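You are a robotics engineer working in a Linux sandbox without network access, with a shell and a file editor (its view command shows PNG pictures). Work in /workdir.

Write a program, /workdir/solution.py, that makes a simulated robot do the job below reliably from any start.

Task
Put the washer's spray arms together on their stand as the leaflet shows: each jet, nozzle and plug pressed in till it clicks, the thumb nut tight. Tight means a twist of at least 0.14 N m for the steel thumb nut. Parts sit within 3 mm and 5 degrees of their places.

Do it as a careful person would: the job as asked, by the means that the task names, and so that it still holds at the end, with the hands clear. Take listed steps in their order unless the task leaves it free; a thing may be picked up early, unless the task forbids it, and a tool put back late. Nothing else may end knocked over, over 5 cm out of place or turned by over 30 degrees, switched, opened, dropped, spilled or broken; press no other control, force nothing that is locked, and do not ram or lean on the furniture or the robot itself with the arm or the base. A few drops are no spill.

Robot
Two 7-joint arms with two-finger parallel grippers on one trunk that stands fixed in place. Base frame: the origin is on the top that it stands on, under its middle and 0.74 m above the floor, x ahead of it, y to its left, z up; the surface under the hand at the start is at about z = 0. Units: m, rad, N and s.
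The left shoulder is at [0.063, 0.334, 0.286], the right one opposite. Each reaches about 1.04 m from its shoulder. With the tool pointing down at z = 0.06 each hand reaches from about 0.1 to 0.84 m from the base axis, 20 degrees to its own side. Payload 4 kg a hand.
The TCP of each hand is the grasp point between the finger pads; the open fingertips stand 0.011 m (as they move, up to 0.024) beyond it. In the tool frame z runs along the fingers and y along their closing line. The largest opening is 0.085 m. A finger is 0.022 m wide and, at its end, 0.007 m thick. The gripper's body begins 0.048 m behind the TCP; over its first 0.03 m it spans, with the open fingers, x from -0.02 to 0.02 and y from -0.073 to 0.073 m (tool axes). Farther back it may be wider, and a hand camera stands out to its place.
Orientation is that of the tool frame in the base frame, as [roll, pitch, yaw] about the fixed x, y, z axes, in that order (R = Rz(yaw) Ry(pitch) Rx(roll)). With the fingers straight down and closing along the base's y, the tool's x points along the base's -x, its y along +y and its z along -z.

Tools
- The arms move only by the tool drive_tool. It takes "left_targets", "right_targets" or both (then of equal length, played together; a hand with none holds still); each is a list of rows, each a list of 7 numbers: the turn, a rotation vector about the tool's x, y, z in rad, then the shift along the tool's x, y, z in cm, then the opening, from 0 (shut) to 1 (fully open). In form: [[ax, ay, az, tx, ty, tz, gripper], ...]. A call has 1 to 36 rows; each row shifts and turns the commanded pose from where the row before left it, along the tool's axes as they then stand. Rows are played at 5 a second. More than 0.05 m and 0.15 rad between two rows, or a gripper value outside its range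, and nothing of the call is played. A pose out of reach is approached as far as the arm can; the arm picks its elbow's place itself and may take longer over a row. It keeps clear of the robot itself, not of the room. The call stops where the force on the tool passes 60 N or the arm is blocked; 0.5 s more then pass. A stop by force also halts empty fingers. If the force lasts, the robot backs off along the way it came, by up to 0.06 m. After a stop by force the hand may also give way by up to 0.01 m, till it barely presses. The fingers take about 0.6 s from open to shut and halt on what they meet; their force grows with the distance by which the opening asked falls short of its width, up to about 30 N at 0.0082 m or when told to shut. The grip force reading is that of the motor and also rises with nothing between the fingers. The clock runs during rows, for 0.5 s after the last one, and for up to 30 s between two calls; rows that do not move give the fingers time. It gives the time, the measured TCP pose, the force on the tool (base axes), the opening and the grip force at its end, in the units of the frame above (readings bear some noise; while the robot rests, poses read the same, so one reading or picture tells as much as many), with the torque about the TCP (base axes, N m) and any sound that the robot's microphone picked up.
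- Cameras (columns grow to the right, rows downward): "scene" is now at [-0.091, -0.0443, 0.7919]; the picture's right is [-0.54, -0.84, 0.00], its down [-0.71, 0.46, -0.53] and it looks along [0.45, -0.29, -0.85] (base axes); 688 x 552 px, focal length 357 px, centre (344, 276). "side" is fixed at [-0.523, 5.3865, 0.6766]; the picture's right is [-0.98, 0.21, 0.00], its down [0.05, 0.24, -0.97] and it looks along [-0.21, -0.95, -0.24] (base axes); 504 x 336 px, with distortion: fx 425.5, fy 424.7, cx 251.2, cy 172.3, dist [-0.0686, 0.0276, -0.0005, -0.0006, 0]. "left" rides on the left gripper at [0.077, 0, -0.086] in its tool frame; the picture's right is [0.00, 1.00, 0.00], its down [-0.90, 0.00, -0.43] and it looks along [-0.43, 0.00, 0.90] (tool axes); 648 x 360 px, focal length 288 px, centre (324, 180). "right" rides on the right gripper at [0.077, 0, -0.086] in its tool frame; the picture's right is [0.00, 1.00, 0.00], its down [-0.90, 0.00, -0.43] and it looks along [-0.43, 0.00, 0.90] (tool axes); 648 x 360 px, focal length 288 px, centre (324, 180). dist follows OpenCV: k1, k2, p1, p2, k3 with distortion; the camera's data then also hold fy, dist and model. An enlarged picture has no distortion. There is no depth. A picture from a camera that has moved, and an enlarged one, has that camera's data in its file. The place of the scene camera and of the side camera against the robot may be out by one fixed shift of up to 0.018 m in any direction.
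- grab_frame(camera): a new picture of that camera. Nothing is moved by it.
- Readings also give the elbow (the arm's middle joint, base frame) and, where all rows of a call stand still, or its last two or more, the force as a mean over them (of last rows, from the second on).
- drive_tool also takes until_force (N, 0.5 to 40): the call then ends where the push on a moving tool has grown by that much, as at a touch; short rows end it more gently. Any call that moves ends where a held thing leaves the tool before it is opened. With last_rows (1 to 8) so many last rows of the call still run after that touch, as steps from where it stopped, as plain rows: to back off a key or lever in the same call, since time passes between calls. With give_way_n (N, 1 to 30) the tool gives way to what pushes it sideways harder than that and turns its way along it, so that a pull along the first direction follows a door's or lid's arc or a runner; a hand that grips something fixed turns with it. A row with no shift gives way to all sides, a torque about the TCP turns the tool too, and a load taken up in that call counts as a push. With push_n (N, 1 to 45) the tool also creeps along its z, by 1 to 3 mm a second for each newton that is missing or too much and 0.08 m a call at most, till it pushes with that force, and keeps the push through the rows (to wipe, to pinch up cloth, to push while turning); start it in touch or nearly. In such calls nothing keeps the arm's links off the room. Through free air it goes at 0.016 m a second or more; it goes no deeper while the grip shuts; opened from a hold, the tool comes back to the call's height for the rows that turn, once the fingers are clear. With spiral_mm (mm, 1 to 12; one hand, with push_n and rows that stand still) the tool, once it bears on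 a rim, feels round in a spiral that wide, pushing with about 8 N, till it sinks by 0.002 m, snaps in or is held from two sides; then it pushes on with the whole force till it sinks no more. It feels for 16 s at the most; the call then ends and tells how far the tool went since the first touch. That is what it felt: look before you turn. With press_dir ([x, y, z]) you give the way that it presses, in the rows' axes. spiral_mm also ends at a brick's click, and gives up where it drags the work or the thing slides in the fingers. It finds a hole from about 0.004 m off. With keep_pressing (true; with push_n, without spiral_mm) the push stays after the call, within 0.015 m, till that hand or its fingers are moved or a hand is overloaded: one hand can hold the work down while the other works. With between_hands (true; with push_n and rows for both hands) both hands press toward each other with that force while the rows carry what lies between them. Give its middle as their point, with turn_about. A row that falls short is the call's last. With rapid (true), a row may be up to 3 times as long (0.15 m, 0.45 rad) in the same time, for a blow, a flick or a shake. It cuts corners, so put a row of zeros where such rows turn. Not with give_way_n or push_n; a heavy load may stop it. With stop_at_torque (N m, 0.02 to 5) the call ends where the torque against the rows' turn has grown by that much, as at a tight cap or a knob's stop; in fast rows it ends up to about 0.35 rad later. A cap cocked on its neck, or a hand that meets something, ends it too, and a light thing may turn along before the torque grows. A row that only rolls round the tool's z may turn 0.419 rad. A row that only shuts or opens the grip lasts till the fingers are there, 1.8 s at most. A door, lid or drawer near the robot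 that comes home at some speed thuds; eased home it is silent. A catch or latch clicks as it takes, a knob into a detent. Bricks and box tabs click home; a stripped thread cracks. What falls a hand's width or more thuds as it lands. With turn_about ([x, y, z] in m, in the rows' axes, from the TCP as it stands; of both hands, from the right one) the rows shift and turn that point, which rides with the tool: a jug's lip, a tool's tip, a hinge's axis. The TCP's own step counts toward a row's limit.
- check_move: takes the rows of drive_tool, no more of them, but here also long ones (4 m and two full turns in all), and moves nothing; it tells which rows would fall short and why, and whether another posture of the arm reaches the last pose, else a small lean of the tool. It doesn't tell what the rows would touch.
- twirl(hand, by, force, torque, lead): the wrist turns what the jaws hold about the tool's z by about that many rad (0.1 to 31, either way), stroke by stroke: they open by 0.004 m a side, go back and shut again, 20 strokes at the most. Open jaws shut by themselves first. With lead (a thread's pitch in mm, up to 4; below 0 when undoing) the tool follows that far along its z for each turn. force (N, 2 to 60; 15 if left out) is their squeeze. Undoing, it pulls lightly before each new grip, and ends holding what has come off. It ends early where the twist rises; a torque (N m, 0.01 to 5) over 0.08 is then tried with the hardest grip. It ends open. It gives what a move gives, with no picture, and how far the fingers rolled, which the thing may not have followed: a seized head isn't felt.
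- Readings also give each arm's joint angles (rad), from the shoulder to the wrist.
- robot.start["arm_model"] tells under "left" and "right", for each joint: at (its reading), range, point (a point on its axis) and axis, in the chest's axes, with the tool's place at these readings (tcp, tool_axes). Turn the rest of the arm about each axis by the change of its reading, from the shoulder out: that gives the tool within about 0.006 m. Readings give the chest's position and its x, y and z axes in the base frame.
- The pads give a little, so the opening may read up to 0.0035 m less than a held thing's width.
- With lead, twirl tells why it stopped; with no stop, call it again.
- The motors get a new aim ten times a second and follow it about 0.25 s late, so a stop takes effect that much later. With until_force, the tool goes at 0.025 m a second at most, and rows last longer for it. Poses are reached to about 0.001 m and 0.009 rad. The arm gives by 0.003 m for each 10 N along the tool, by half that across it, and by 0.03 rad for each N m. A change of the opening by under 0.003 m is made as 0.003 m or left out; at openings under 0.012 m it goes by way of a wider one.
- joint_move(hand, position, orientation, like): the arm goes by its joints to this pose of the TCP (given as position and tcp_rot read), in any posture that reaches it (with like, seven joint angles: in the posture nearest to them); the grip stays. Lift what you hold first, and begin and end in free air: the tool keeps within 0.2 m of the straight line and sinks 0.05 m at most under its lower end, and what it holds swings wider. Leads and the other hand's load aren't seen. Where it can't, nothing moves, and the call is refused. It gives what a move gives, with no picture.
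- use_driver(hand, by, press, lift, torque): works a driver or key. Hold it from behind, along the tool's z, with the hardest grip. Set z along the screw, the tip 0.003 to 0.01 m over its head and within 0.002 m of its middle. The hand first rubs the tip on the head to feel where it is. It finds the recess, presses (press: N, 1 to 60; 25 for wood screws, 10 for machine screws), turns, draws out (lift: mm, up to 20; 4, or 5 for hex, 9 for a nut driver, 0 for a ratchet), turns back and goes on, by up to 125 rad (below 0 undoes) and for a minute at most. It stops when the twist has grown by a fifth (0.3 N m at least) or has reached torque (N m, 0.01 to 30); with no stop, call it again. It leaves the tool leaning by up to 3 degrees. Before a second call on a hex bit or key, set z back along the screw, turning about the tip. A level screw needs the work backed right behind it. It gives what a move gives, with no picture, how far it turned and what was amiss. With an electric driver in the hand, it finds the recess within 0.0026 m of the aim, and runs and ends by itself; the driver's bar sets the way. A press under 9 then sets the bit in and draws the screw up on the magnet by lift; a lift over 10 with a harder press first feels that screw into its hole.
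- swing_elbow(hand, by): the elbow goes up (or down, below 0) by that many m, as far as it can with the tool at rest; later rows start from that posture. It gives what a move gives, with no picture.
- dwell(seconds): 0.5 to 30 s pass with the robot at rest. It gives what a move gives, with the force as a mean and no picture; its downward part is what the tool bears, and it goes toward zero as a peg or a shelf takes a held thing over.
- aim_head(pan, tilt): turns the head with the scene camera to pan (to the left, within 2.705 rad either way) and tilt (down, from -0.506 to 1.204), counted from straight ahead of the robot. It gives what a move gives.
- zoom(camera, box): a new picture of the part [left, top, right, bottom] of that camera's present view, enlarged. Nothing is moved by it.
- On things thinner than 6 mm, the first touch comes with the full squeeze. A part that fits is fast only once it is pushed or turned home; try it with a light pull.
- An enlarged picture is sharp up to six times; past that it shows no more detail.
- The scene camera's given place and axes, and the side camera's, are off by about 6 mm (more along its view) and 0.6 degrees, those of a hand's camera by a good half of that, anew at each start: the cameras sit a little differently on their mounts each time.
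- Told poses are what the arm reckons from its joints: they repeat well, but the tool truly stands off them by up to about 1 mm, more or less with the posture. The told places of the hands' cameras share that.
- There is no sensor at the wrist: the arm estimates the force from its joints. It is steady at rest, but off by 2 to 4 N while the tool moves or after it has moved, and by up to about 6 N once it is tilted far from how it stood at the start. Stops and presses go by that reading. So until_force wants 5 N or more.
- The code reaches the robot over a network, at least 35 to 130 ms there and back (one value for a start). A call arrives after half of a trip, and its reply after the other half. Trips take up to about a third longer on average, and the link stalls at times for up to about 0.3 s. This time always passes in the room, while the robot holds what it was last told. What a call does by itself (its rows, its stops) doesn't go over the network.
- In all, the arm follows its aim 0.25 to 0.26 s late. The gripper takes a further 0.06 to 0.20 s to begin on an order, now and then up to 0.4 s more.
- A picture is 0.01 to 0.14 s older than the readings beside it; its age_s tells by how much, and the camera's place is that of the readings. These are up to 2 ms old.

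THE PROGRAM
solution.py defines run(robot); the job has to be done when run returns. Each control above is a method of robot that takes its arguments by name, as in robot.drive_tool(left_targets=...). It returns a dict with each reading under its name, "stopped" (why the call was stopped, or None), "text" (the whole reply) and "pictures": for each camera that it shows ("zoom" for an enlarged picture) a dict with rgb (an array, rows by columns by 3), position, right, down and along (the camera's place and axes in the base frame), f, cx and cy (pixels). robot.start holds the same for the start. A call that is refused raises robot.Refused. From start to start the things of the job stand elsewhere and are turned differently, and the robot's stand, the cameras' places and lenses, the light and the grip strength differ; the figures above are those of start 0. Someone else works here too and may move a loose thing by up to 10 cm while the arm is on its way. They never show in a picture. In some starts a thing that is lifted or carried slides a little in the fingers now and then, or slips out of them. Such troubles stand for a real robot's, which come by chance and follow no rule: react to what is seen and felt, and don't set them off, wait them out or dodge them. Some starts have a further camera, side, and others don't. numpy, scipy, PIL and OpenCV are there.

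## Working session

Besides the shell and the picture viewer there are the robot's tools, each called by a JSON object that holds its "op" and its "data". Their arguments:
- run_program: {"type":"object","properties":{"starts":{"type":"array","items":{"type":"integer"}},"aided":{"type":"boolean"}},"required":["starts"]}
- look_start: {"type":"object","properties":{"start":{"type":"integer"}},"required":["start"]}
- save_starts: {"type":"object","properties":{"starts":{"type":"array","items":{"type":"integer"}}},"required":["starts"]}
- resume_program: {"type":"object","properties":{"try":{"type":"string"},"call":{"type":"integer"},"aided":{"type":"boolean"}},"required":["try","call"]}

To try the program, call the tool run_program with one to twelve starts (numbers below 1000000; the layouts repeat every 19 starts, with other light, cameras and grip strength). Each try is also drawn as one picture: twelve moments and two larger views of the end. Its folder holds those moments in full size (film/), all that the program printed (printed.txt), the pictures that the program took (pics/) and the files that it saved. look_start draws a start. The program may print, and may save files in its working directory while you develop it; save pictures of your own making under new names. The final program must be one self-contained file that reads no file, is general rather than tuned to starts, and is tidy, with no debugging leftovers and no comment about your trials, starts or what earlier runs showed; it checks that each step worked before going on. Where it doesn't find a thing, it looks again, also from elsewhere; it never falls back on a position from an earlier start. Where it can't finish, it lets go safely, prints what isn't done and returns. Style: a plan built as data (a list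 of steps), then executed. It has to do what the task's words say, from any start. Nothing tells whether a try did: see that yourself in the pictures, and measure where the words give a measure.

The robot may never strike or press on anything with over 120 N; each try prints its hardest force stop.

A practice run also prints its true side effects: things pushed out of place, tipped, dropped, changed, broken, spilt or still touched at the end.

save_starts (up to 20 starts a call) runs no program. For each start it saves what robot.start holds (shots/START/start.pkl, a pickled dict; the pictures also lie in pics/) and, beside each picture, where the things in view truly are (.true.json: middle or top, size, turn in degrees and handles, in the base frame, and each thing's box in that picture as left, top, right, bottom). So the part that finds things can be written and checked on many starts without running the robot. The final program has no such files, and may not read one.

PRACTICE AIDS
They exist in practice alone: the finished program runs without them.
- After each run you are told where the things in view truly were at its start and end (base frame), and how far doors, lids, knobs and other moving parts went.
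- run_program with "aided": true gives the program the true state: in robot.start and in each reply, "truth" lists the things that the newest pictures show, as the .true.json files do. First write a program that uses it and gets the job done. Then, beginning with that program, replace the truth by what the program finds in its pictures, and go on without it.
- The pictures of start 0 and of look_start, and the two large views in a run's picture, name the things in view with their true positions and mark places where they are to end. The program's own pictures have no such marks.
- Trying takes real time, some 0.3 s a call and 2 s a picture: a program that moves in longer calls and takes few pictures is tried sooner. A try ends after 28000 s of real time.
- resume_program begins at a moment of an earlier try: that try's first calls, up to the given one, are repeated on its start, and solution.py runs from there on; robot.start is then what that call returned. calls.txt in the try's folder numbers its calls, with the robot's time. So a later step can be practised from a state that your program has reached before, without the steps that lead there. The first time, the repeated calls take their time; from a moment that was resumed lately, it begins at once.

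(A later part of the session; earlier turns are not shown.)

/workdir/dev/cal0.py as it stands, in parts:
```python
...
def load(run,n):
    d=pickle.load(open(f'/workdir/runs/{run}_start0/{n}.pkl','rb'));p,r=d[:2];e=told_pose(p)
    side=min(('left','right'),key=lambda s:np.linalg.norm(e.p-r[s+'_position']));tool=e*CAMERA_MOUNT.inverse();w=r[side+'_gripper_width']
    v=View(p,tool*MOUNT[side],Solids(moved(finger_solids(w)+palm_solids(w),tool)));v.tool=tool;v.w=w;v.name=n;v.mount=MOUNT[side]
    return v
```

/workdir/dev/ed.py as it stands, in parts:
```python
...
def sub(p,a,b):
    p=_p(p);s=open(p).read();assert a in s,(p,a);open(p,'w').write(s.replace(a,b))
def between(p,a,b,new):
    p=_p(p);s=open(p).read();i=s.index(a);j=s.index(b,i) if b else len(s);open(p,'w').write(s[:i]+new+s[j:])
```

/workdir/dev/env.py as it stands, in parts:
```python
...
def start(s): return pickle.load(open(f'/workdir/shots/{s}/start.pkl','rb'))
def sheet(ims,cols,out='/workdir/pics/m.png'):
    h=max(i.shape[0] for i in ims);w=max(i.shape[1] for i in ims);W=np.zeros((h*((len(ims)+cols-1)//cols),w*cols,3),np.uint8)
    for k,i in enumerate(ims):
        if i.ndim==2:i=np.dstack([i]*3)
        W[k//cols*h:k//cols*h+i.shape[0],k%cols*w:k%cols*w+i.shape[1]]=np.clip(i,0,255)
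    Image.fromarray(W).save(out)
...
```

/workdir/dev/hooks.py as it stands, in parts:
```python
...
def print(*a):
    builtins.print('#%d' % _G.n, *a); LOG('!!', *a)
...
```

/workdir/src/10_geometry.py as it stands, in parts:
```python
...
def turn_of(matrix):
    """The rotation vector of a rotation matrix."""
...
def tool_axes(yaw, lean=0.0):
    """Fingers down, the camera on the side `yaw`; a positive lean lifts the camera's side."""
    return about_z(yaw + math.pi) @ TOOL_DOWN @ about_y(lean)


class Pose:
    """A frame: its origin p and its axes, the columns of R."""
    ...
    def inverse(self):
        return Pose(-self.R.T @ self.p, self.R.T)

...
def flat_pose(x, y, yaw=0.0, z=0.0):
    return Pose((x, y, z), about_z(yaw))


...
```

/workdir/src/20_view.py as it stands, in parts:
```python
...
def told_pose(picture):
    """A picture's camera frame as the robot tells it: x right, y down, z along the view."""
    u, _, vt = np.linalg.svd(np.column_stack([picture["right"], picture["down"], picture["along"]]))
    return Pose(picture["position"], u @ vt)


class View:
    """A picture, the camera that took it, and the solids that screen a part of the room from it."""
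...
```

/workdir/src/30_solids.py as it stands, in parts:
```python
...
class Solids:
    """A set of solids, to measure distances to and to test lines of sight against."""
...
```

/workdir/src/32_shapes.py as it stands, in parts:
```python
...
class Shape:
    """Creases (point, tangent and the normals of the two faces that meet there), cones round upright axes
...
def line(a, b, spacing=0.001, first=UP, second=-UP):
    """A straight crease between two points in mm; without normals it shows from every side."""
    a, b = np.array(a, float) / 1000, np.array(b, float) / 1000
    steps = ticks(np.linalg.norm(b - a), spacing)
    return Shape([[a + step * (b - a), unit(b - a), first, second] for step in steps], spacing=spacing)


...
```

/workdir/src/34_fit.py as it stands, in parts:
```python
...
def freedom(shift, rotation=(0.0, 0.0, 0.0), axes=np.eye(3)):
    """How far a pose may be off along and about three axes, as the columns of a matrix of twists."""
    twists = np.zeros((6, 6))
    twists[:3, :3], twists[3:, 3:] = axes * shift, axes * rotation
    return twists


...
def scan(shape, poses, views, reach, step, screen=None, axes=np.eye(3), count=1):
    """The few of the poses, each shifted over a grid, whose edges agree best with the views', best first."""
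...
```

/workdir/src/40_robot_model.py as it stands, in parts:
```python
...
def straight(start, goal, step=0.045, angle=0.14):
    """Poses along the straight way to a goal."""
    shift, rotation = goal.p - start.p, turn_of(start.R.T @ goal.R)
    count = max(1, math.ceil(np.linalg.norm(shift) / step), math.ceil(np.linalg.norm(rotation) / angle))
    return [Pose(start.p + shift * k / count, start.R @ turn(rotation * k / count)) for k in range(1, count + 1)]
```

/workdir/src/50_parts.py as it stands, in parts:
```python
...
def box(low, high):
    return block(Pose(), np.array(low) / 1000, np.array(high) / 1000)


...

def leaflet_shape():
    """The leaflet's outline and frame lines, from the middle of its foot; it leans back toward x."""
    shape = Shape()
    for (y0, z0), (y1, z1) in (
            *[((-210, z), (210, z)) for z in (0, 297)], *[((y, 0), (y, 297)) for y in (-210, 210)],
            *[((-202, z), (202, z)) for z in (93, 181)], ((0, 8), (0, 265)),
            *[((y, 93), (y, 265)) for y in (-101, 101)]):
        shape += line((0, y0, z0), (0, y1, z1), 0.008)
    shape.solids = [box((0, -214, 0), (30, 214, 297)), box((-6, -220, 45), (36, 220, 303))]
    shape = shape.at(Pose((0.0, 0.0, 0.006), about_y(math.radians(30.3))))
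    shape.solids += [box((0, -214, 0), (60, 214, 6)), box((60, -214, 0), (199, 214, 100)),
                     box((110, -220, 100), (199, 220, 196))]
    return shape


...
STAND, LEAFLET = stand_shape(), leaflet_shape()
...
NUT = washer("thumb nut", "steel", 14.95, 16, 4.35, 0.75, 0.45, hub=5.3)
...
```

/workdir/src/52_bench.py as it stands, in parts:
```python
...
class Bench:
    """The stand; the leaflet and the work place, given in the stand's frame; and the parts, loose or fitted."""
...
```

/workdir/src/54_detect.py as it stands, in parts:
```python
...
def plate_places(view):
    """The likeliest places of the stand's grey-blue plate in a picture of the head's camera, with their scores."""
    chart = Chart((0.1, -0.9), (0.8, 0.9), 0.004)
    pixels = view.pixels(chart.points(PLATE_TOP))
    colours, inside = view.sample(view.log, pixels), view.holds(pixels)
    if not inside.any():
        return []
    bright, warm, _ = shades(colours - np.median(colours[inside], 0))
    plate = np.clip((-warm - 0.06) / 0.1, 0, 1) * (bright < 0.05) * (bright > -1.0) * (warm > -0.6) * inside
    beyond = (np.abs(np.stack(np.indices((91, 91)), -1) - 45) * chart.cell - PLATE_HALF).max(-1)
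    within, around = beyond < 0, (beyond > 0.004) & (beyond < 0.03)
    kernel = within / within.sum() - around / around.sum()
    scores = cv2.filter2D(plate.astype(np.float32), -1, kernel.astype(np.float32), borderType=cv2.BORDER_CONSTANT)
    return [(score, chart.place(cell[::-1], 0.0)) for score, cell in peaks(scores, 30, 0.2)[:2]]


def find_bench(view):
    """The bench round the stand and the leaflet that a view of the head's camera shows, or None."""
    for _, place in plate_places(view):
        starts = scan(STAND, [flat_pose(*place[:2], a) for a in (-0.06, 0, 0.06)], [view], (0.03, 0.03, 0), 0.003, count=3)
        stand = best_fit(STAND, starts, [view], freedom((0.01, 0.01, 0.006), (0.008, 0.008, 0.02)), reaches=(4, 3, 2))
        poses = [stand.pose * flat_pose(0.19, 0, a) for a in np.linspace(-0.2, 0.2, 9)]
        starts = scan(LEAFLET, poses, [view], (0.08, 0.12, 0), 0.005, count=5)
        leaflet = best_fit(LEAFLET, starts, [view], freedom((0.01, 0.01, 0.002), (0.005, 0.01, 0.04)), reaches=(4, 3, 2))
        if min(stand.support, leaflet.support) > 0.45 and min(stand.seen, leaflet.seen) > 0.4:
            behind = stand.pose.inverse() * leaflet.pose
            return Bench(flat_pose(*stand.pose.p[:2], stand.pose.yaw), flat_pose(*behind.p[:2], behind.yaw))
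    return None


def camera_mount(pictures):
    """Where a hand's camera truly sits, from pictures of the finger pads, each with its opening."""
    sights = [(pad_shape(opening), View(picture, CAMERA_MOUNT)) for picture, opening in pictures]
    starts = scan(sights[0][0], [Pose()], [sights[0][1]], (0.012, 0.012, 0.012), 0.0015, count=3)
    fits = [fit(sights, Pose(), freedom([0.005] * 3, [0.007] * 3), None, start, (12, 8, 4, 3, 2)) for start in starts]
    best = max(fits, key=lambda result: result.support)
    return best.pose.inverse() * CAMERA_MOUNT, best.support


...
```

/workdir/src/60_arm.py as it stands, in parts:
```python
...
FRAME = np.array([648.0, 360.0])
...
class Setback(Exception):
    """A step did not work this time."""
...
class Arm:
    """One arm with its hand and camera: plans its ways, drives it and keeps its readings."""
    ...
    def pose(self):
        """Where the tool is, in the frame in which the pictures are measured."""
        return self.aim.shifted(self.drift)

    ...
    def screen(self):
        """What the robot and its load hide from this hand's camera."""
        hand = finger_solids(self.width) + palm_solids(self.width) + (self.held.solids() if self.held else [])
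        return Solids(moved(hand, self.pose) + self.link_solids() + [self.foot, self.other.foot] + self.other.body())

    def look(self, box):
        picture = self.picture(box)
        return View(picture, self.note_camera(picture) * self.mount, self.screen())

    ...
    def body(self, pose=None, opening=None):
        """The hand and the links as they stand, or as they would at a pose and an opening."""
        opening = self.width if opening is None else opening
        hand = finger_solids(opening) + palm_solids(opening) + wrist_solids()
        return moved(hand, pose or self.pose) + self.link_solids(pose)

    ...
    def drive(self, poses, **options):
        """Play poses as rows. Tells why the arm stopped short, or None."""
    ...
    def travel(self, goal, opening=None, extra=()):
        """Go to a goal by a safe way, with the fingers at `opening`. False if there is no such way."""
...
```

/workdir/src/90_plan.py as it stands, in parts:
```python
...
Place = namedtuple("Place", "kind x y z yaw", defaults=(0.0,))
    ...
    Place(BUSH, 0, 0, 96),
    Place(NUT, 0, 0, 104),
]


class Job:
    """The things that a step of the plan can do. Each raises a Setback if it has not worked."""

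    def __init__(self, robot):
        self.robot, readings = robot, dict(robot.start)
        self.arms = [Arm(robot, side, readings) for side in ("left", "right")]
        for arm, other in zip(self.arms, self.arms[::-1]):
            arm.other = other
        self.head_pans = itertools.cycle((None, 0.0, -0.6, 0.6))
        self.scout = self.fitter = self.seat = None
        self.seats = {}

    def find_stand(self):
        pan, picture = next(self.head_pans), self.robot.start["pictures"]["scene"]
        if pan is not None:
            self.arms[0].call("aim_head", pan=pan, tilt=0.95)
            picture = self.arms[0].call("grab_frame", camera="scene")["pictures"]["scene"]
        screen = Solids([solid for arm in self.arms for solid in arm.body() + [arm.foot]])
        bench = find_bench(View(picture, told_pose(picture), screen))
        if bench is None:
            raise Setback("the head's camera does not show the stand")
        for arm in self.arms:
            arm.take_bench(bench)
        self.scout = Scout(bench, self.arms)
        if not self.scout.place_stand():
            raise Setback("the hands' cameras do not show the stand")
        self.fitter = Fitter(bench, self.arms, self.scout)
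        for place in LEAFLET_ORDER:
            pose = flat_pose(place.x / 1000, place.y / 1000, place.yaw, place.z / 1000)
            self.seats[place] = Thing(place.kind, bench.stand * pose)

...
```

```bash
cd /workdir && cat > /tmp/a.py <<'E'
exec(open('/workdir/dev/env.py').read())
ims=[]
for s in (20,1015,1025,1041,1049):
    st=start(s)
    for c in ('left','right'): ims.append(st['pictures'][c]['rgb'])
    t=json.load(open(glob.glob(f'/workdir/shots/{s}/**/*left*.true.json',recursive=True)[0]))
    print(s,st['left_position'],st['right_position'],st['left_tcp_rot'],list(st['pictures']),st['pictures']['scene']['position'])
sheet(ims,2)
P=[]
for d in sorted(glob.glob('/workdir/shots/*')):
    s=int(d.split('/')[-1]);st=start(s)
    P.append((s%19,*st['left_position'],*st['right_position']))
P=np.array(P);print(P.min(0),P.max(0))
E
python3 /tmp/a.py; grep -h ' stand \[' runs/039*/log.txt runs/038*/log.txt runs/043*/log.txt | cut -d' ' -f3- | sort | cut -c1-100; cat src/20_view.py | sed -n 1,111p
```

```text
20 [0.5422, -0.0367, 0.3187] [0.4272, -0.4751, 0.3481] [-3.142, 0.0, 3.141] ['scene', 'right', 'left', 'side'] [0.565 5.314 1.183]
1015 [0.3595, 0.111, 0.388] [0.4142, -0.1996, 0.3505] [-3.142, 0.0, -3.14] ['scene', 'right', 'left', 'side'] [0.601 5.421 1.258]
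1025 [0.3356, 0.3151, 0.4032] [0.3744, -0.0362, 0.3969] [3.14, 0.0, -3.138] ['scene', 'right', 'left', 'side'] [0.546 5.397 1.308]
1041 [0.3626, 0.0997, 0.3991] [0.3322, -0.1757, 0.4057] [3.142, 0.0, 3.141] ['scene', 'right', 'left', 'side'] [-0.476  5.784  0.671]
1049 [0.3964, 0.2336, 0.3367] [0.437, -0.1415, 0.3536] [3.141, 0.002, -3.141] ['scene', 'right', 'left', 'side'] [-1.845  5.563  0.916]
[ 0.     0.307 -0.082  0.278  0.314 -0.632  0.298] [18.     0.544  0.632  0.408  0.502  0.072  0.407]
stand [ 324.1 -101.1    0. ] yaw -0.16 leaflet [178.6 -20.3   0. ]
stand [ 324.3 -101.8    0. ] yaw -0.05 leaflet [155.2 -67.2   0. ]
stand [ 324.7 -101.     0. ] yaw -0.00 leaflet [191.4  -2.3   0. ]
stand [ 372.7 -152.     0. ] yaw 0.11 leaflet [209.5  17.3   0. ]
stand [ 373.3 -349.5    0. ] yaw 0.14 leaflet [170.3 -23.    0. ]
stand [ 373.7 -450.5    0. ] yaw 0.12 leaflet [195.7  -8.    0. ]
stand [ 373.9 -451.3    0. ] yaw 0.01 leaflet [197.8  -4.1   0. ]
stand [ 374.  -248.6    0. ] yaw -0.06 leaflet [197.7  -7.2   0. ]
stand [ 374.4 -151.3    0. ] yaw -0.00 leaflet [211.1  20.6   0. ]
stand [ 374.5 -151.     0. ] yaw 0.10 leaflet [207.7  -0.9   0. ]
stand [ 374.5 -451.3    0. ] yaw 0.10 leaflet [172.3 -44.8   0. ]
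stand [ 374.6 -350.4    0. ] yaw 0.02 leaflet [182.1   2.    0. ]
stand [ 374.7 -152.9    0. ] yaw -0.30 leaflet [209.3   0.4   0. ]
stand [ 375.  -251.5    0. ] yaw 0.09 leaflet [176.9  12.2   0. ]
stand [ 375.2 -150.3    0. ] yaw -0.14 leaflet [207.1   0.4   0. ]
stand [ 375.5 -251.8    0. ] yaw 0.04 leaflet [177.2   9.6   0. ]
stand [ 376.1 -149.     0. ] yaw -0.01 leaflet [216.4 -31.9   0. ]
stand [273.9 -50.1   0. ] yaw -0.11 leaflet [173.2  60.4   0. ]
stand [274.3 -49.4   0. ] yaw 0.08 leaflet [172.2  60.2   0. ]
stand [324.8 -98.9   0. ] yaw 0.08 leaflet [179.4 -23.    0. ]
stand [325.7 -99.1   0. ] yaw -0.02 leaflet [194.9  -4.8   0. ]
stand [373.3 152.3   0. ] yaw 0.09 leaflet [213.4   6.5   0. ]
stand [373.5   0.5   0. ] yaw -0.02 leaflet [216.4  14.3   0. ]
stand [373.8  -1.2   0. ] yaw 0.06 leaflet [213.6  10.8   0. ]
stand [374.4 151.2   0. ] yaw -0.09 leaflet [211.9   6.8   0. ]
stand [375.  -50.8   0. ] yaw -0.08 leaflet [207.3   0.4   0. ]
stand [375.1  -1.    0. ] yaw -0.11 leaflet [206.4  18.9   0. ]
stand [375.2  -0.9   0. ] yaw -0.08 leaflet [199.3  19.4   0. ]
stand [376.2 -50.5   0. ] yaw -0.02 leaflet [201.4  21.4   0. ]
# ---------------------------------------------------------------- pictures

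CAMERA_MOUNT = Pose((0.077, 0.0, -0.086), np.column_stack(
    [(0.0, 1.0, 0.0), unit((-0.903, 0.0, -0.43)), unit((-0.43, 0.0, 0.903))]))


def told_pose(picture):
    """A picture's camera frame as the robot tells it: x right, y down, z along the view."""
    u, _, vt = np.linalg.svd(np.column_stack([picture["right"], picture["down"], picture["along"]]))
    return Pose(picture["position"], u @ vt)


class View:
    """A picture, the camera that took it, and the solids that screen a part of the room from it."""

    def __init__(self, picture, eye, screen=None):
        self.rgb = np.asarray(picture["rgb"])[..., :3].astype(np.float32)
        self.height, self.width = self.rgb.shape[:2]
        self.f = float(picture["f"])
        self.centre = np.array([picture["cx"], picture["cy"]], float) - 0.5
        self.eye, self.screen = eye, screen
        self.smooth = cv2.GaussianBlur(self.rgb, (0, 0), 0.8)
        self.log = np.log(self.smooth + 6.0)
        grain = np.median(np.linalg.norm(self.smooth[::3, 2:] - self.smooth[::3, :-2], axis=2)) / 2
        self.faint = max(2.0, 2.2 * float(grain))
        self.fields = {}

    def pixels(self, points):
        local = self.eye.into(points)
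        return self.centre + self.f * local[..., :2] / np.maximum(local[..., 2:], 1e-3)

    def rays(self, pixels):
        flat = (np.asarray(pixels, float) - self.centre) / self.f
        return np.concatenate([flat, np.ones_like(flat[..., :1])], -1) @ self.eye.R.T

    def on_plane(self, pixels, z):
        rays = self.rays(pixels)
        return self.eye.p + rays * (z - self.eye.p[2]) / np.minimum(rays[..., 2:], -1e-3)

    def holds(self, pixels, border=1.0):
        u, v = pixels[..., 0], pixels[..., 1]
        return (u >= border) & (u <= self.width - 1 - border) & (v >= border) & (v <= self.height - 1 - border)

    def pixel_size(self, point):
        """The length in the room that one pixel spans at that point."""
        return float(self.eye.into(point)[2]) / self.f

    def sample(self, image, pixels, border=cv2.BORDER_REPLICATE):
        """The values of an image of this view at pixels given as rows by columns by 2."""
        pixels = np.clip(pixels, -1e4, 1e4).astype(np.float32)
        return cv2.remap(image, pixels[..., 0], pixels[..., 1], cv2.INTER_LINEAR, borderMode=border)

    def cover(self, solids):
        """The mask of the pixels in which any of the solids shows."""
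        mask = np.zeros((self.height, self.width), np.uint8)
        frame = np.float32([(-1, -1), (self.width, -1), (self.width, self.height), (-1, self.height)])
        for solid in solids:
            points = corners(solid)
            depths = self.eye.into(points)[:, 2] - 0.01
            ahead, behind = points[depths > 0], points[depths <= 0]
            if len(ahead):
                shares = depths[depths > 0, None] / (depths[depths > 0, None] - depths[depths <= 0])
                cuts = ahead[:, None] + shares[..., None] * (behind - ahead[:, None])
                outline = cv2.convexHull(self.pixels(np.vstack([ahead, cuts.reshape(-1, 3)])).astype(np.float32))
                area, outline = cv2.intersectConvexConvex(outline, frame)
                if area > 0:
                    cv2.fillConvexPoly(mask, np.round(outline).astype(np.int32), 1)
        return mask > 0

    def seen_from(self, frame, screen):
        """This view with its camera given in another frame."""
        view = copy.copy(self)
        view.eye, view.screen = frame.inverse() * self.eye, screen
        return view

    def edge_field(self, blur):
        """The edges' directions, as cosine and sine of the doubled angle, smeared over about `blur` pixels;
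        and the scale of that image."""
        level = max(0, round(math.log2(max(blur, 1.0) / 2.0)))
        if level not in self.fields:
            scale = 0.5 ** level
            small = cv2.resize(self.smooth, None, fx=scale, fy=scale, interpolation=cv2.INTER_AREA)
            gx, gy = (cv2.Sobel(small, cv2.CV_32F, dx, 1 - dx) / 8 for dx in (1, 0))
            xx, xy, yy = (gx * gx).sum(2), (gx * gy).sum(2), (gy * gy).sum(2)
            field = np.dstack([xx - yy, 2 * xy]) / (xx + yy + (2 * self.faint) ** 2)[..., None]
            self.fields[level] = cv2.GaussianBlur(field, (0, 0), 0.9), scale
        return self.fields[level]


class Chart:
    """A level grid of square cells; rows run along x, columns along y."""

    def __init__(self, low, high, cell):
        self.low, self.cell = np.array(low[:2], float), cell
        self.shape = tuple(np.maximum(np.ceil((np.array(high[:2]) - self.low) / cell), 1).astype(int))

    def points(self, z):
        return self.place(np.stack(np.indices(self.shape), -1), z)

    def cells(self, points):
        return np.clip(np.round((points[..., :2] - self.low) / self.cell).astype(int), 0, np.array(self.shape) - 1)

    def place(self, cells, z):
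        xy = self.low + self.cell * np.asarray(cells, float)
        return np.concatenate([xy, np.full_like(xy[..., :1], z)], -1)


def shades(log_rgb):
    """Brightness, red against blue, and green against both, of colours given as logarithms."""
    red, green, blue = np.moveaxis(log_rgb, -1, 0)
    return (red + green + blue) / 3, red - blue, green - (red + blue) / 2
```

View /workdir/pics/m.png

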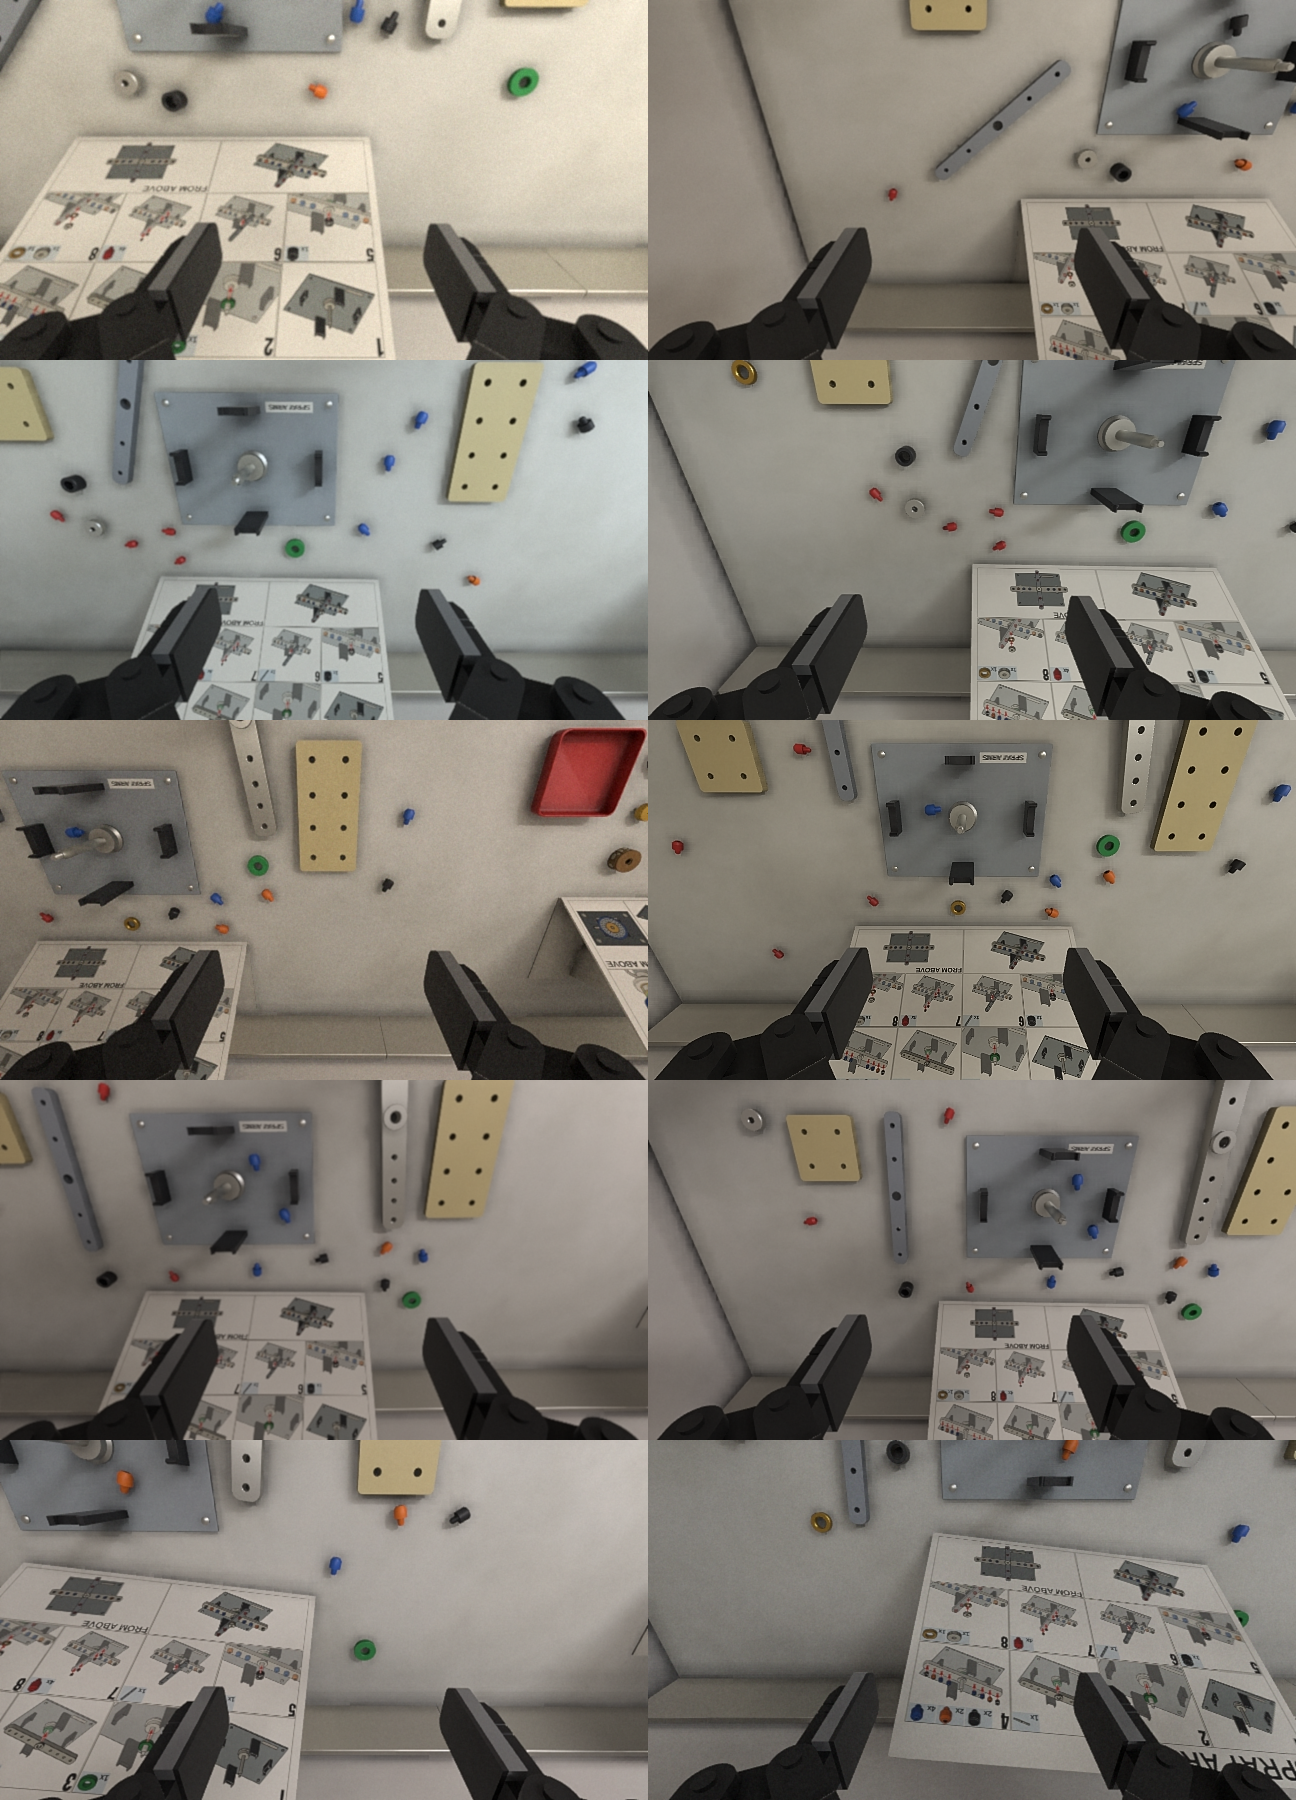

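```bash
cd /workdir && cat > /tmp/e.py <<'E'
exec(open('/workdir/dev/ed.py').read())
between('54_detect','def find_bench(view):','def camera_mount','''def find_bench(views):
    """The bench round the stand and the leaflet that views from high above show, or None."""
    places = sorted((place for view in views for place in plate_places(view)), key=lambda place: -place[0])
    for _, place in places[:3]:
        poses = [flat_pose(*place[:2], angle) for angle in (-0.06, 0, 0.06)]
        starts = scan(STAND, poses, views, (0.03, 0.03, 0), 0.003, count=3)
        stand = best_fit(STAND, starts, views, freedom((0.01, 0.01, 0.006), (0.008, 0.008, 0.02)), reaches=(4, 3, 2))
        poses = [stand.pose * flat_pose(0.19, 0, angle) for angle in np.linspace(-0.2, 0.2, 9)]
        starts = scan(LEAFLET, poses, views, (0.08, 0.12, 0), 0.005, count=5)
        leaflet = best_fit(LEAFLET, starts, views, freedom((0.01, 0.01, 0.002), (0.005, 0.01, 0.04)), reaches=(4, 3, 2))
        if min(stand.support, leaflet.support) > 0.45 and min(stand.seen, leaflet.seen) > 0.4:
            behind = stand.pose.inverse() * leaflet.pose
            return Bench(flat_pose(*stand.pose.p[:2], stand.pose.yaw), flat_pose(*behind.p[:2], behind.yaw))
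    return None


''')
sub('54_detect',"in a picture of the head's camera, with","in a view from high above, with")
E
cat dev/ed.py; python3 /tmp/e.py; cat > /tmp/a.py <<'E'
exec(open('/workdir/dev/env.py').read())
_bf=best_fit;LOGS=[]
def best_fit(*a,**k):
    r=_bf(*a,**k);LOGS.append('%.2f/%.2f'%(r.support,r.seen));return r
for s in list(map(int,sys.argv[1:])):
    st=start(s);rd=dict(st);arms=[Arm(None,x,rd) for x in ('left','right')];arms[0].other,arms[1].other=arms[::-1]
    ref=None
    if 'head pan, tilt' in st:
        p=st['pictures']['scene'];ref=find_bench([View(p,told_pose(p),Solids([x for a in arms for x in a.body()+[a.foot]]))])
    out=[]
    for a in arms:
        LOGS.clear();p=st['pictures'][a.side];b=find_bench([View(p,told_pose(p),a.screen())])
        out.append('%s %s %s'%(np.round(a.pose.p*100),LOGS[:2],b and (ref and (np.round(1000*(b.stand.p-ref.stand.p)[:2]),np.round(1000*(b.leaflet.p-ref.leaflet.p)[:2]),round(math.degrees(b.leaflet.yaw-ref.leaflet.yaw))) or 'found')))
    print(s,ref and np.round(ref.stand.p[:2]*100),*out,sep=' | ')
E
(python3 /tmp/a.py 0 1 2 3 4 5 6 7 8 9 20 1015 > /tmp/o1 &  python3 /tmp/a.py 10 11 12 13 14 15 16 17 18 1025 1041 1049 > /tmp/o2; wait); cat /tmp/o1 /tmp/o2 | sed 's/array//g'
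```

```text
import os
def _p(p): return p if os.path.exists(p) else '/workdir/src/%s.py'%p
def sub(p,a,b):
    p=_p(p);s=open(p).read();assert a in s,(p,a);open(p,'w').write(s.replace(a,b))
def between(p,a,b,new):
    p=_p(p);s=open(p).read();i=s.index(a);j=s.index(b,i) if b else len(s);open(p,'w').write(s[:i]+new+s[j:])
0 | [ 39. -46.] | [46. -1. 41.] ['0.66/0.45', '0.98/0.66'] (([-20.,  11.]), ([-1.,  4.]), 0) | [ 39. -54.  32.] ['0.57/1.00', '0.95/0.97'] (([-14.,  12.]), ([-1.,  2.]), 0)
1 | [ 38. -16.] | [54. -3. 32.] [] None | [ 42. -47.  35.] ['0.72/0.71', '0.94/1.00'] (([-10.,   6.]), ([-1., -1.]), 0)
2 | [ 37. -14.] | [37.  8. 37.] ['0.47/1.00', '0.98/0.94'] (([ 9., -7.]), ([-2., -4.]), 0) | [ 40. -23.  39.] ['0.59/0.88', '0.96/1.00'] (([  3., -10.]), ([-2., -3.]), 1)
3 | [ 37. -26.] | [46. -3. 37.] ['0.66/0.76', '0.94/1.00'] (([6., 2.]), ([ 1., -1.]), 0) | [ 39. -49.  30.] ['0.62/0.91', '0.94/1.00'] (([-1.,  6.]), ([-1., -2.]), 0)
4 | [28. -5.] | [32. 19. 39.] ['0.71/0.82', '0.95/1.00'] (([-3., -0.]), ([-0., -0.]), 0) | [ 36. -12.  40.] ['0.66/0.77', '0.95/1.00'] (([-9.,  1.]), ([ 0., -1.]), 0)
5 | [ 37. -15.] | [46. -4. 37.] ['0.61/0.76', '0.96/1.00'] (([6., 0.]), ([-1., -1.]), 0) | [ 44. -43.  31.] ['0.17/0.98', '0.96/0.94'] None
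6 | [ 36. -45.] | [46. -5. 41.] ['0.27/0.88', '0.99/0.86'] None | [ 38. -49.  32.] ['0.61/1.00', '0.89/0.97'] (([9., 1.]), ([-2., -3.]), 0)
7 | [ 34. -10.] | [34. 17. 37.] ['0.58/1.00', '0.94/1.00'] (([-22.,  -1.]), ([-0., -1.]), 0) | [ 43. -16.  33.] ['0.38/0.64', '0.89/1.00'] None
8 | [37. -2.] | [42. 19. 31.] ['0.59/0.79', '0.97/0.96'] (([ 6., 19.]), ([-2., -0.]), 0) | [ 41. -22.  37.] ['0.67/0.88', '0.95/1.00'] (([ 2., 16.]), ([-2., -3.]), 0)
9 | [37. 14.] | [45. 52. 36.] ['0.59/0.53', '0.99/0.85'] (([4., 5.]), ([-1., -1.]), 0) | [37.  6. 30.] ['0.59/1.00', '0.90/0.91'] (([6., 5.]), ([ 0., -2.]), -1)
20 | None | [54. -4. 32.] [] None | [ 43. -47.  35.] ['0.66/0.65', '0.96/1.00'] found
1015 | None | [36. 11. 39.] ['0.56/1.00', '0.96/1.00'] found | [ 41. -20.  35.] ['0.71/0.84', '0.97/1.00'] found
10 | [ 33. -10.] | [36. 11. 40.] ['0.60/0.87', '0.97/1.00'] (([-6., -0.]), ([-0., -0.]), 0) | [ 47. -27.  32.] [] None
11 | [37.  1.] | [41. 21. 37.] ['0.67/0.87', '0.96/1.00'] (([  3., -10.]), ([ 0., -1.]), 0) | [ 35. -13.  38.] ['0.68/1.00', '0.94/1.00'] (([  9., -10.]), ([ 1., -4.]), 1)
12 | [ 31. -10.] | [36. 10. 35.] ['0.61/0.83', '0.97/1.00'] (([13., -1.]), ([ 0., -0.]), 0) | [ 41. -35.  31.] [] None
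13 | [ 38. -26.] | [37.  7. 40.] ['0.65/1.00', '0.95/1.00'] (([-9.,  6.]), ([1., 1.]), 0) | [ 36. -28.  38.] ['0.60/1.00', '0.94/0.99'] (([-8., 10.]), ([-1.,  2.]), 0)
14 | [ 38. -35.] | [46. -6. 39.] ['0.63/0.76', '0.97/1.00'] (([-5., -8.]), ([5., 6.]), 0) | [ 41. -63.  30.] ['0.70/0.69', '0.95/1.00'] (([-13.,  -8.]), ([2., 5.]), 0)
15 | [36. -7.] | [43. 15. 30.] ['0.65/0.76', '0.96/1.00'] (([13., 16.]), ([0., 1.]), 0) | [ 42. -18.  37.] ['0.66/0.78', '0.96/1.00'] (([15., 17.]), ([ 1., -1.]), 0)
16 | [ 37. -15.] | [46.  6. 40.] ['0.26/1.00', '0.96/1.00'] None | [ 46. -39.  31.] ['0.24/1.00', '0.97/1.00'] None
17 | [ 39. -34.] | [45. -7. 41.] ['0.65/0.76', '0.96/1.00'] (([-12.,  -9.]), ([-1.,  1.]), 0) | [ 35. -49.  41.] ['0.64/1.00', '0.94/1.00'] (([-18., -13.]), ([-3., -1.]), 0)
18 | [37. -5.] | [45. 44. 38.] ['0.21/0.59', '0.99/0.66'] None | [45. -8. 34.] ['0.25/1.00', '0.98/1.00'] None
1025 | None | [34. 32. 40.] ['0.57/1.00', '0.96/1.00'] found | [38. -4. 40.] ['0.61/1.00', '0.96/1.00'] found
1041 | None | [36. 10. 40.] ['0.54/1.00', '0.94/1.00'] found | [ 33. -18.  40.] ['0.62/1.00', '0.94/1.00'] found
1049 | None | [40. 23. 34.] ['0.56/0.41', '0.94/1.00'] found | [ 44. -14.  35.] [] None
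```

```bash
cd /workdir && cat > /tmp/a.py <<'E'
exec(open('/workdir/dev/env.py').read())
FULL=Shape(LEAFLET.creases)
tw=freedom((0.01, 0.01, 0.002), (0.005, 0.01, 0.04))
ims=[]
for s in list(map(int,sys.argv[1:])):
    st=start(s);rd=dict(st);arms=[Arm(None,x,rd) for x in ('left','right')];arms[0].other,arms[1].other=arms[::-1]
    p=st['pictures']['scene'];vs=[View(p,told_pose(p),Solids([x for a in arms for x in a.body()+[a.foot]]))]
    vs+=[View(st['pictures'][a.side],told_pose(st['pictures'][a.side]),a.screen()) for a in arms]
    out=[]
    for v in vs:
        b=find_bench([v])
        if not b: continue
        poses = [b.stand * flat_pose(0.19, 0, angle) for angle in np.linspace(-0.2, 0.2, 9)]
        r=best_fit(FULL,scan(FULL, poses, [v], (0.08, 0.12, 0), 0.005, count=5),[v],tw,reaches=(4,3,2))
        d=(b.stand*b.leaflet).inverse()*r.pose
        out.append('%.2f/%.2f %s %s'%(r.support,r.seen,np.round(d.p*1000),np.round(np.degrees(turn_of(d.R)),1)))
    print(s,*out,sep=' | ')
E
(python3 /tmp/a.py 0 1 2 3 4 5 6 7 8 9 > /tmp/o1 &  python3 /tmp/a.py 10 11 12 13 14 15 16 17 18 > /tmp/o2; wait); cat /tmp/o1 /tmp/o2
```

```text
0 | 0.75/0.94 [ 5. -4.  2.] [-0.1 -0.2  0.4] | 0.79/0.42 [ 2. -5.  1.] [-0.1 -0.5 -0.1] | 0.75/0.55 [ 1.  1. -0.] [-0.1 -0.2  0. ]
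1 | 0.72/0.94 [ 4. -2.  0.] [-0.1 -0.2  0.4] | 0.78/0.53 [-2. -2. -0.] [-0.5 -0.2 -0.3]
2 | 0.68/0.88 [ 7. -1.  1.] [-0.3  0.2 -0.2] | 0.78/0.50 [ 2. -2.  2.] [ 0.3 -0.2  0.2] | 0.71/0.65 [2. 1. 1.] [0.4 0.2 0.1]
3 | 0.72/0.96 [ 2. -3.  1.] [0.5 0.2 0.9] | 0.72/0.86 [ 0. -0.  1.] [ 0.1 -0.8  0.3] | 0.79/0.44 [3. 0. 1.] [0.1 0.2 0.1]
4 | 0.69/0.90 [ 2. -0.  0.] [-0.   0.7  0.6] | 0.76/0.84 [-0.  2. -1.] [-0.5 -0.4 -0.4] | 0.74/0.87 [1. 2. 1.] [-0.5  0.4 -0.4]
5 | 0.70/0.88 [ 6. -3.  2.] [0.3 0.1 0.7] | 0.74/0.74 [-0. -0. -1.] [-0.3 -0.3 -0.1]
6 | 0.70/0.92 [ 1. -2.  1.] [0.2 0.1 0.5] | 0.62/0.56 [-4. -0. -2.] [-0.2 -0.2 -0.2]
7 | 0.69/0.85 [ 5. -1.  1.] [0.1 0.4 0. ] | 0.76/0.55 [ 4. -2.  2.] [0.3 0.3 0.2]
8 | 0.69/0.93 [10.  1.  3.] [-0.1  0.2 -0.5] | 0.86/0.44 [ 2. -1.  1.] [-0.4 -0.4 -0.1] | 0.76/0.60 [-3. -0. -0.] [-0.9  0.2 -0.8]
9 | 0.75/0.66 [5. 0. 1.] [0.  0.5 0.2] | 0.77/0.44 [ 3. -0.  0.] [0.1 0.  0.2] | 0.73/0.46 [-6. -1. -3.] [-0.1 -0.3  0.4]
10 | 0.72/0.92 [-1. -2.  0.] [0.3 0.4 0.9] | 0.75/0.73 [-0.  0. -2.] [-0.1 -0.4 -0. ]
11 | 0.70/0.88 [3. 0. 1.] [-0.2  0.5 -0.5] | 0.76/0.61 [-0. -0. -1.] [ 0.  -0.  -0.1] | 0.77/0.58 [3. 2. 3.] [ 0.2  1.  -0.1]
12 | 0.72/0.95 [ 1. -2.  1.] [0.2 0.5 0.6] | 0.81/0.57 [ 2. -2.  0.] [-0.   0.1 -0. ]
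13 | 0.77/0.85 [ 0. -2.  0.] [0.4 0.1 1.1] | 0.79/0.55 [ 0.  2. -1.] [ 0.4 -0.1  0.7] | 0.65/0.61 [-3. -4. -2.] [-0.6 -0.2  0. ]
14 | 0.71/0.97 [-0.  4. -0.] [0.5 0.2 0.8] | 0.76/0.75 [ 2. -2.  1.] [-0.4 -0.1  0.1] | 0.76/0.45 [-2. -2. -1.] [-0.6  0.4  0.1]
15 | 0.68/0.88 [ 3. -0.  1.] [0.3 0.6 0.5] | 0.82/0.51 [-0. -0.  1.] [ 0.4 -0.4  0.3] | 0.77/0.65 [1. 1. 0.] [ 0.6 -0.7  0.2]
16 | 0.73/0.97 [-0. -2.  0.] [0.3 0.3 0.7]
17 | 0.71/0.98 [ 6. -4.  2.] [0.4 0.  0.5] | 0.67/0.69 [-0. -1.  0.] [0.4 0.4 0.2] | 0.71/0.76 [-3. -0. -1.] [-1.   0.5 -0.6]
18 | 0.70/0.84 [ 5. -1.  1.] [0.  0.6 0.1]
```

```bash
cd /workdir && cp backup/src_043/54_detect.py src/54_detect.py && cat > /tmp/e.py <<'E'
exec(open('/workdir/dev/ed.py').read())
sub('54_detect',"in a picture of the head's camera, with","in a view from high above, with")
sub('54_detect',"that a view of the head's camera shows","that a view from high above shows")
between('50_parts','def leaflet_shape():','    shape.solids = [box((0, -214','''def leaflet_shape():
    """The lines along the leaflet's foot, from the middle of it; it leans back toward x."""
    shape = line((0, -210, 0), (0, 210, 0), 0.008)
    for y, low in ((-210, 0), (0, 8), (210, 0)):
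        shape += line((0, y, low), (0, y, 45), 0.008)
''')
between('90_plan','        self.head_pans =','        for arm in self.arms:\n            arm.take_bench','''        self.first_views = self.views_from_afar()
        self.scout = self.fitter = self.seat = None
        self.seats = {}

    def views_from_afar(self):
        """The view of the head's camera, if there is a head; then those of the hands, each from over its own side."""
        scene, sides = self.robot.start["pictures"].get("scene"), [arm.pose.p[1] for arm in self.arms]
        if scene is not None and np.linalg.norm(scene["position"]) < 1.5:
            yield View(scene, told_pose(scene), Solids([part for arm in self.arms for part in arm.body() + [arm.foot]]))
        for x, z, inward in itertools.cycle(LOOKOUTS):
            for arm, y, sense in zip(self.arms, sides, (-1, 1)):
                lookout = Pose((x, y, z), tool_axes(sense * inward))
                if arm.bench:
                    arm.travel(lookout)
                else:
                    arm.drive(straight(arm.pose, lookout))
                yield arm.look((0.0, 0.0, *FRAME))

    def find_stand(self):
        bench = find_bench(next(self.first_views))
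        if bench is None:
            raise Setback("the stand does not show in this view")
''')
sub('90_plan','''    Place(NUT, 0, 0, 104),
]
''','''    Place(NUT, 0, 0, 104),
]

# Where a hand stands to look for the stand: x, z, and its turn toward the other hand.
LOOKOUTS = ((0.3, 0.44, 0.0), (0.27, 0.47, 0.4), (0.35, 0.47, 0.2))
''')
E
python3 /tmp/e.py; sed -n 20,62p src/90_plan.py; sed -n 60,113p src/10_geometry.py
```

```text
class Job:
    """The things that a step of the plan can do. Each raises a Setback if it has not worked."""

    def __init__(self, robot):
        self.robot, readings = robot, dict(robot.start)
        self.arms = [Arm(robot, side, readings) for side in ("left", "right")]
        for arm, other in zip(self.arms, self.arms[::-1]):
            arm.other = other
        self.first_views = self.views_from_afar()
        self.scout = self.fitter = self.seat = None
        self.seats = {}

    def views_from_afar(self):
        """The view of the head's camera, if there is a head; then those of the hands, each from over its own side."""
        scene, sides = self.robot.start["pictures"].get("scene"), [arm.pose.p[1] for arm in self.arms]
        if scene is not None and np.linalg.norm(scene["position"]) < 1.5:
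            yield View(scene, told_pose(scene), Solids([part for arm in self.arms for part in arm.body() + [arm.foot]]))
        for x, z, inward in itertools.cycle(LOOKOUTS):
            for arm, y, sense in zip(self.arms, sides, (-1, 1)):
                lookout = Pose((x, y, z), tool_axes(sense * inward))
                if arm.bench:
                    arm.travel(lookout)
                else:
                    arm.drive(straight(arm.pose, lookout))
                yield arm.look((0.0, 0.0, *FRAME))

    def find_stand(self):
        bench = find_bench(next(self.first_views))
        if bench is None:
            raise Setback("the stand does not show in this view")
        for arm in self.arms:
            arm.take_bench(bench)
        self.scout = Scout(bench, self.arms)
        if not self.scout.place_stand():
            raise Setback("the hands' cameras do not show the stand")
        self.fitter = Fitter(bench, self.arms, self.scout)
        for place in LEAFLET_ORDER:
            pose = flat_pose(place.x / 1000, place.y / 1000, place.yaw, place.z / 1000)
            self.seats[place] = Thing(place.kind, bench.stand * pose)

    def find_parts(self):
    return about_z(yaw + math.pi) @ TOOL_DOWN @ about_y(lean)


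class Pose:
    """A frame: its origin p and its axes, the columns of R."""

    def __init__(self, p=(0.0, 0.0, 0.0), R=None):
        self.p = np.array(p, float)
        self.R = np.eye(3) if R is None else R

    def __mul__(self, other):
        return Pose(self.p + self.R @ other.p, self.R @ other.R)

    def inverse(self):
        return Pose(-self.R.T @ self.p, self.R.T)

    def out(self, points):
        """Points of this frame, in the parent frame."""
        return np.asarray(points, float) @ self.R.T + self.p

    def into(self, points):
        """Points of the parent frame, in this frame."""
        return (np.asarray(points, float) - self.p) @ self.R

    def shifted(self, shift):
        return Pose(self.p + shift, self.R)

    def raised(self, height):
        return self.shifted(height * UP)

    def at_height(self, z):
        return self.raised(z - self.p[2])

    def apart(self, other):
        """The distance and the angle between two poses."""
        return np.linalg.norm(other.p - self.p), np.linalg.norm(turn_of(self.R.T @ other.R))

    def is_near(self, other, distance, angle):
        return all(np.less(self.apart(other), (distance, angle)))

    @property
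    def yaw(self):
        return math.atan2(self.R[1, 0], self.R[0, 0])


def flat_pose(x, y, yaw=0.0, z=0.0):
    return Pose((x, y, z), about_z(yaw))


def axis_pose(origin, axis):
    """A frame whose z runs along `axis`, and whose y is level."""
    z = unit(axis)
    y = unit(cross(UP, z)) if abs(z[2]) < 0.9999 else np.array([0.0, 1.0, 0.0])
    return Pose(origin, np.column_stack([cross(y, z), y, z]))
```

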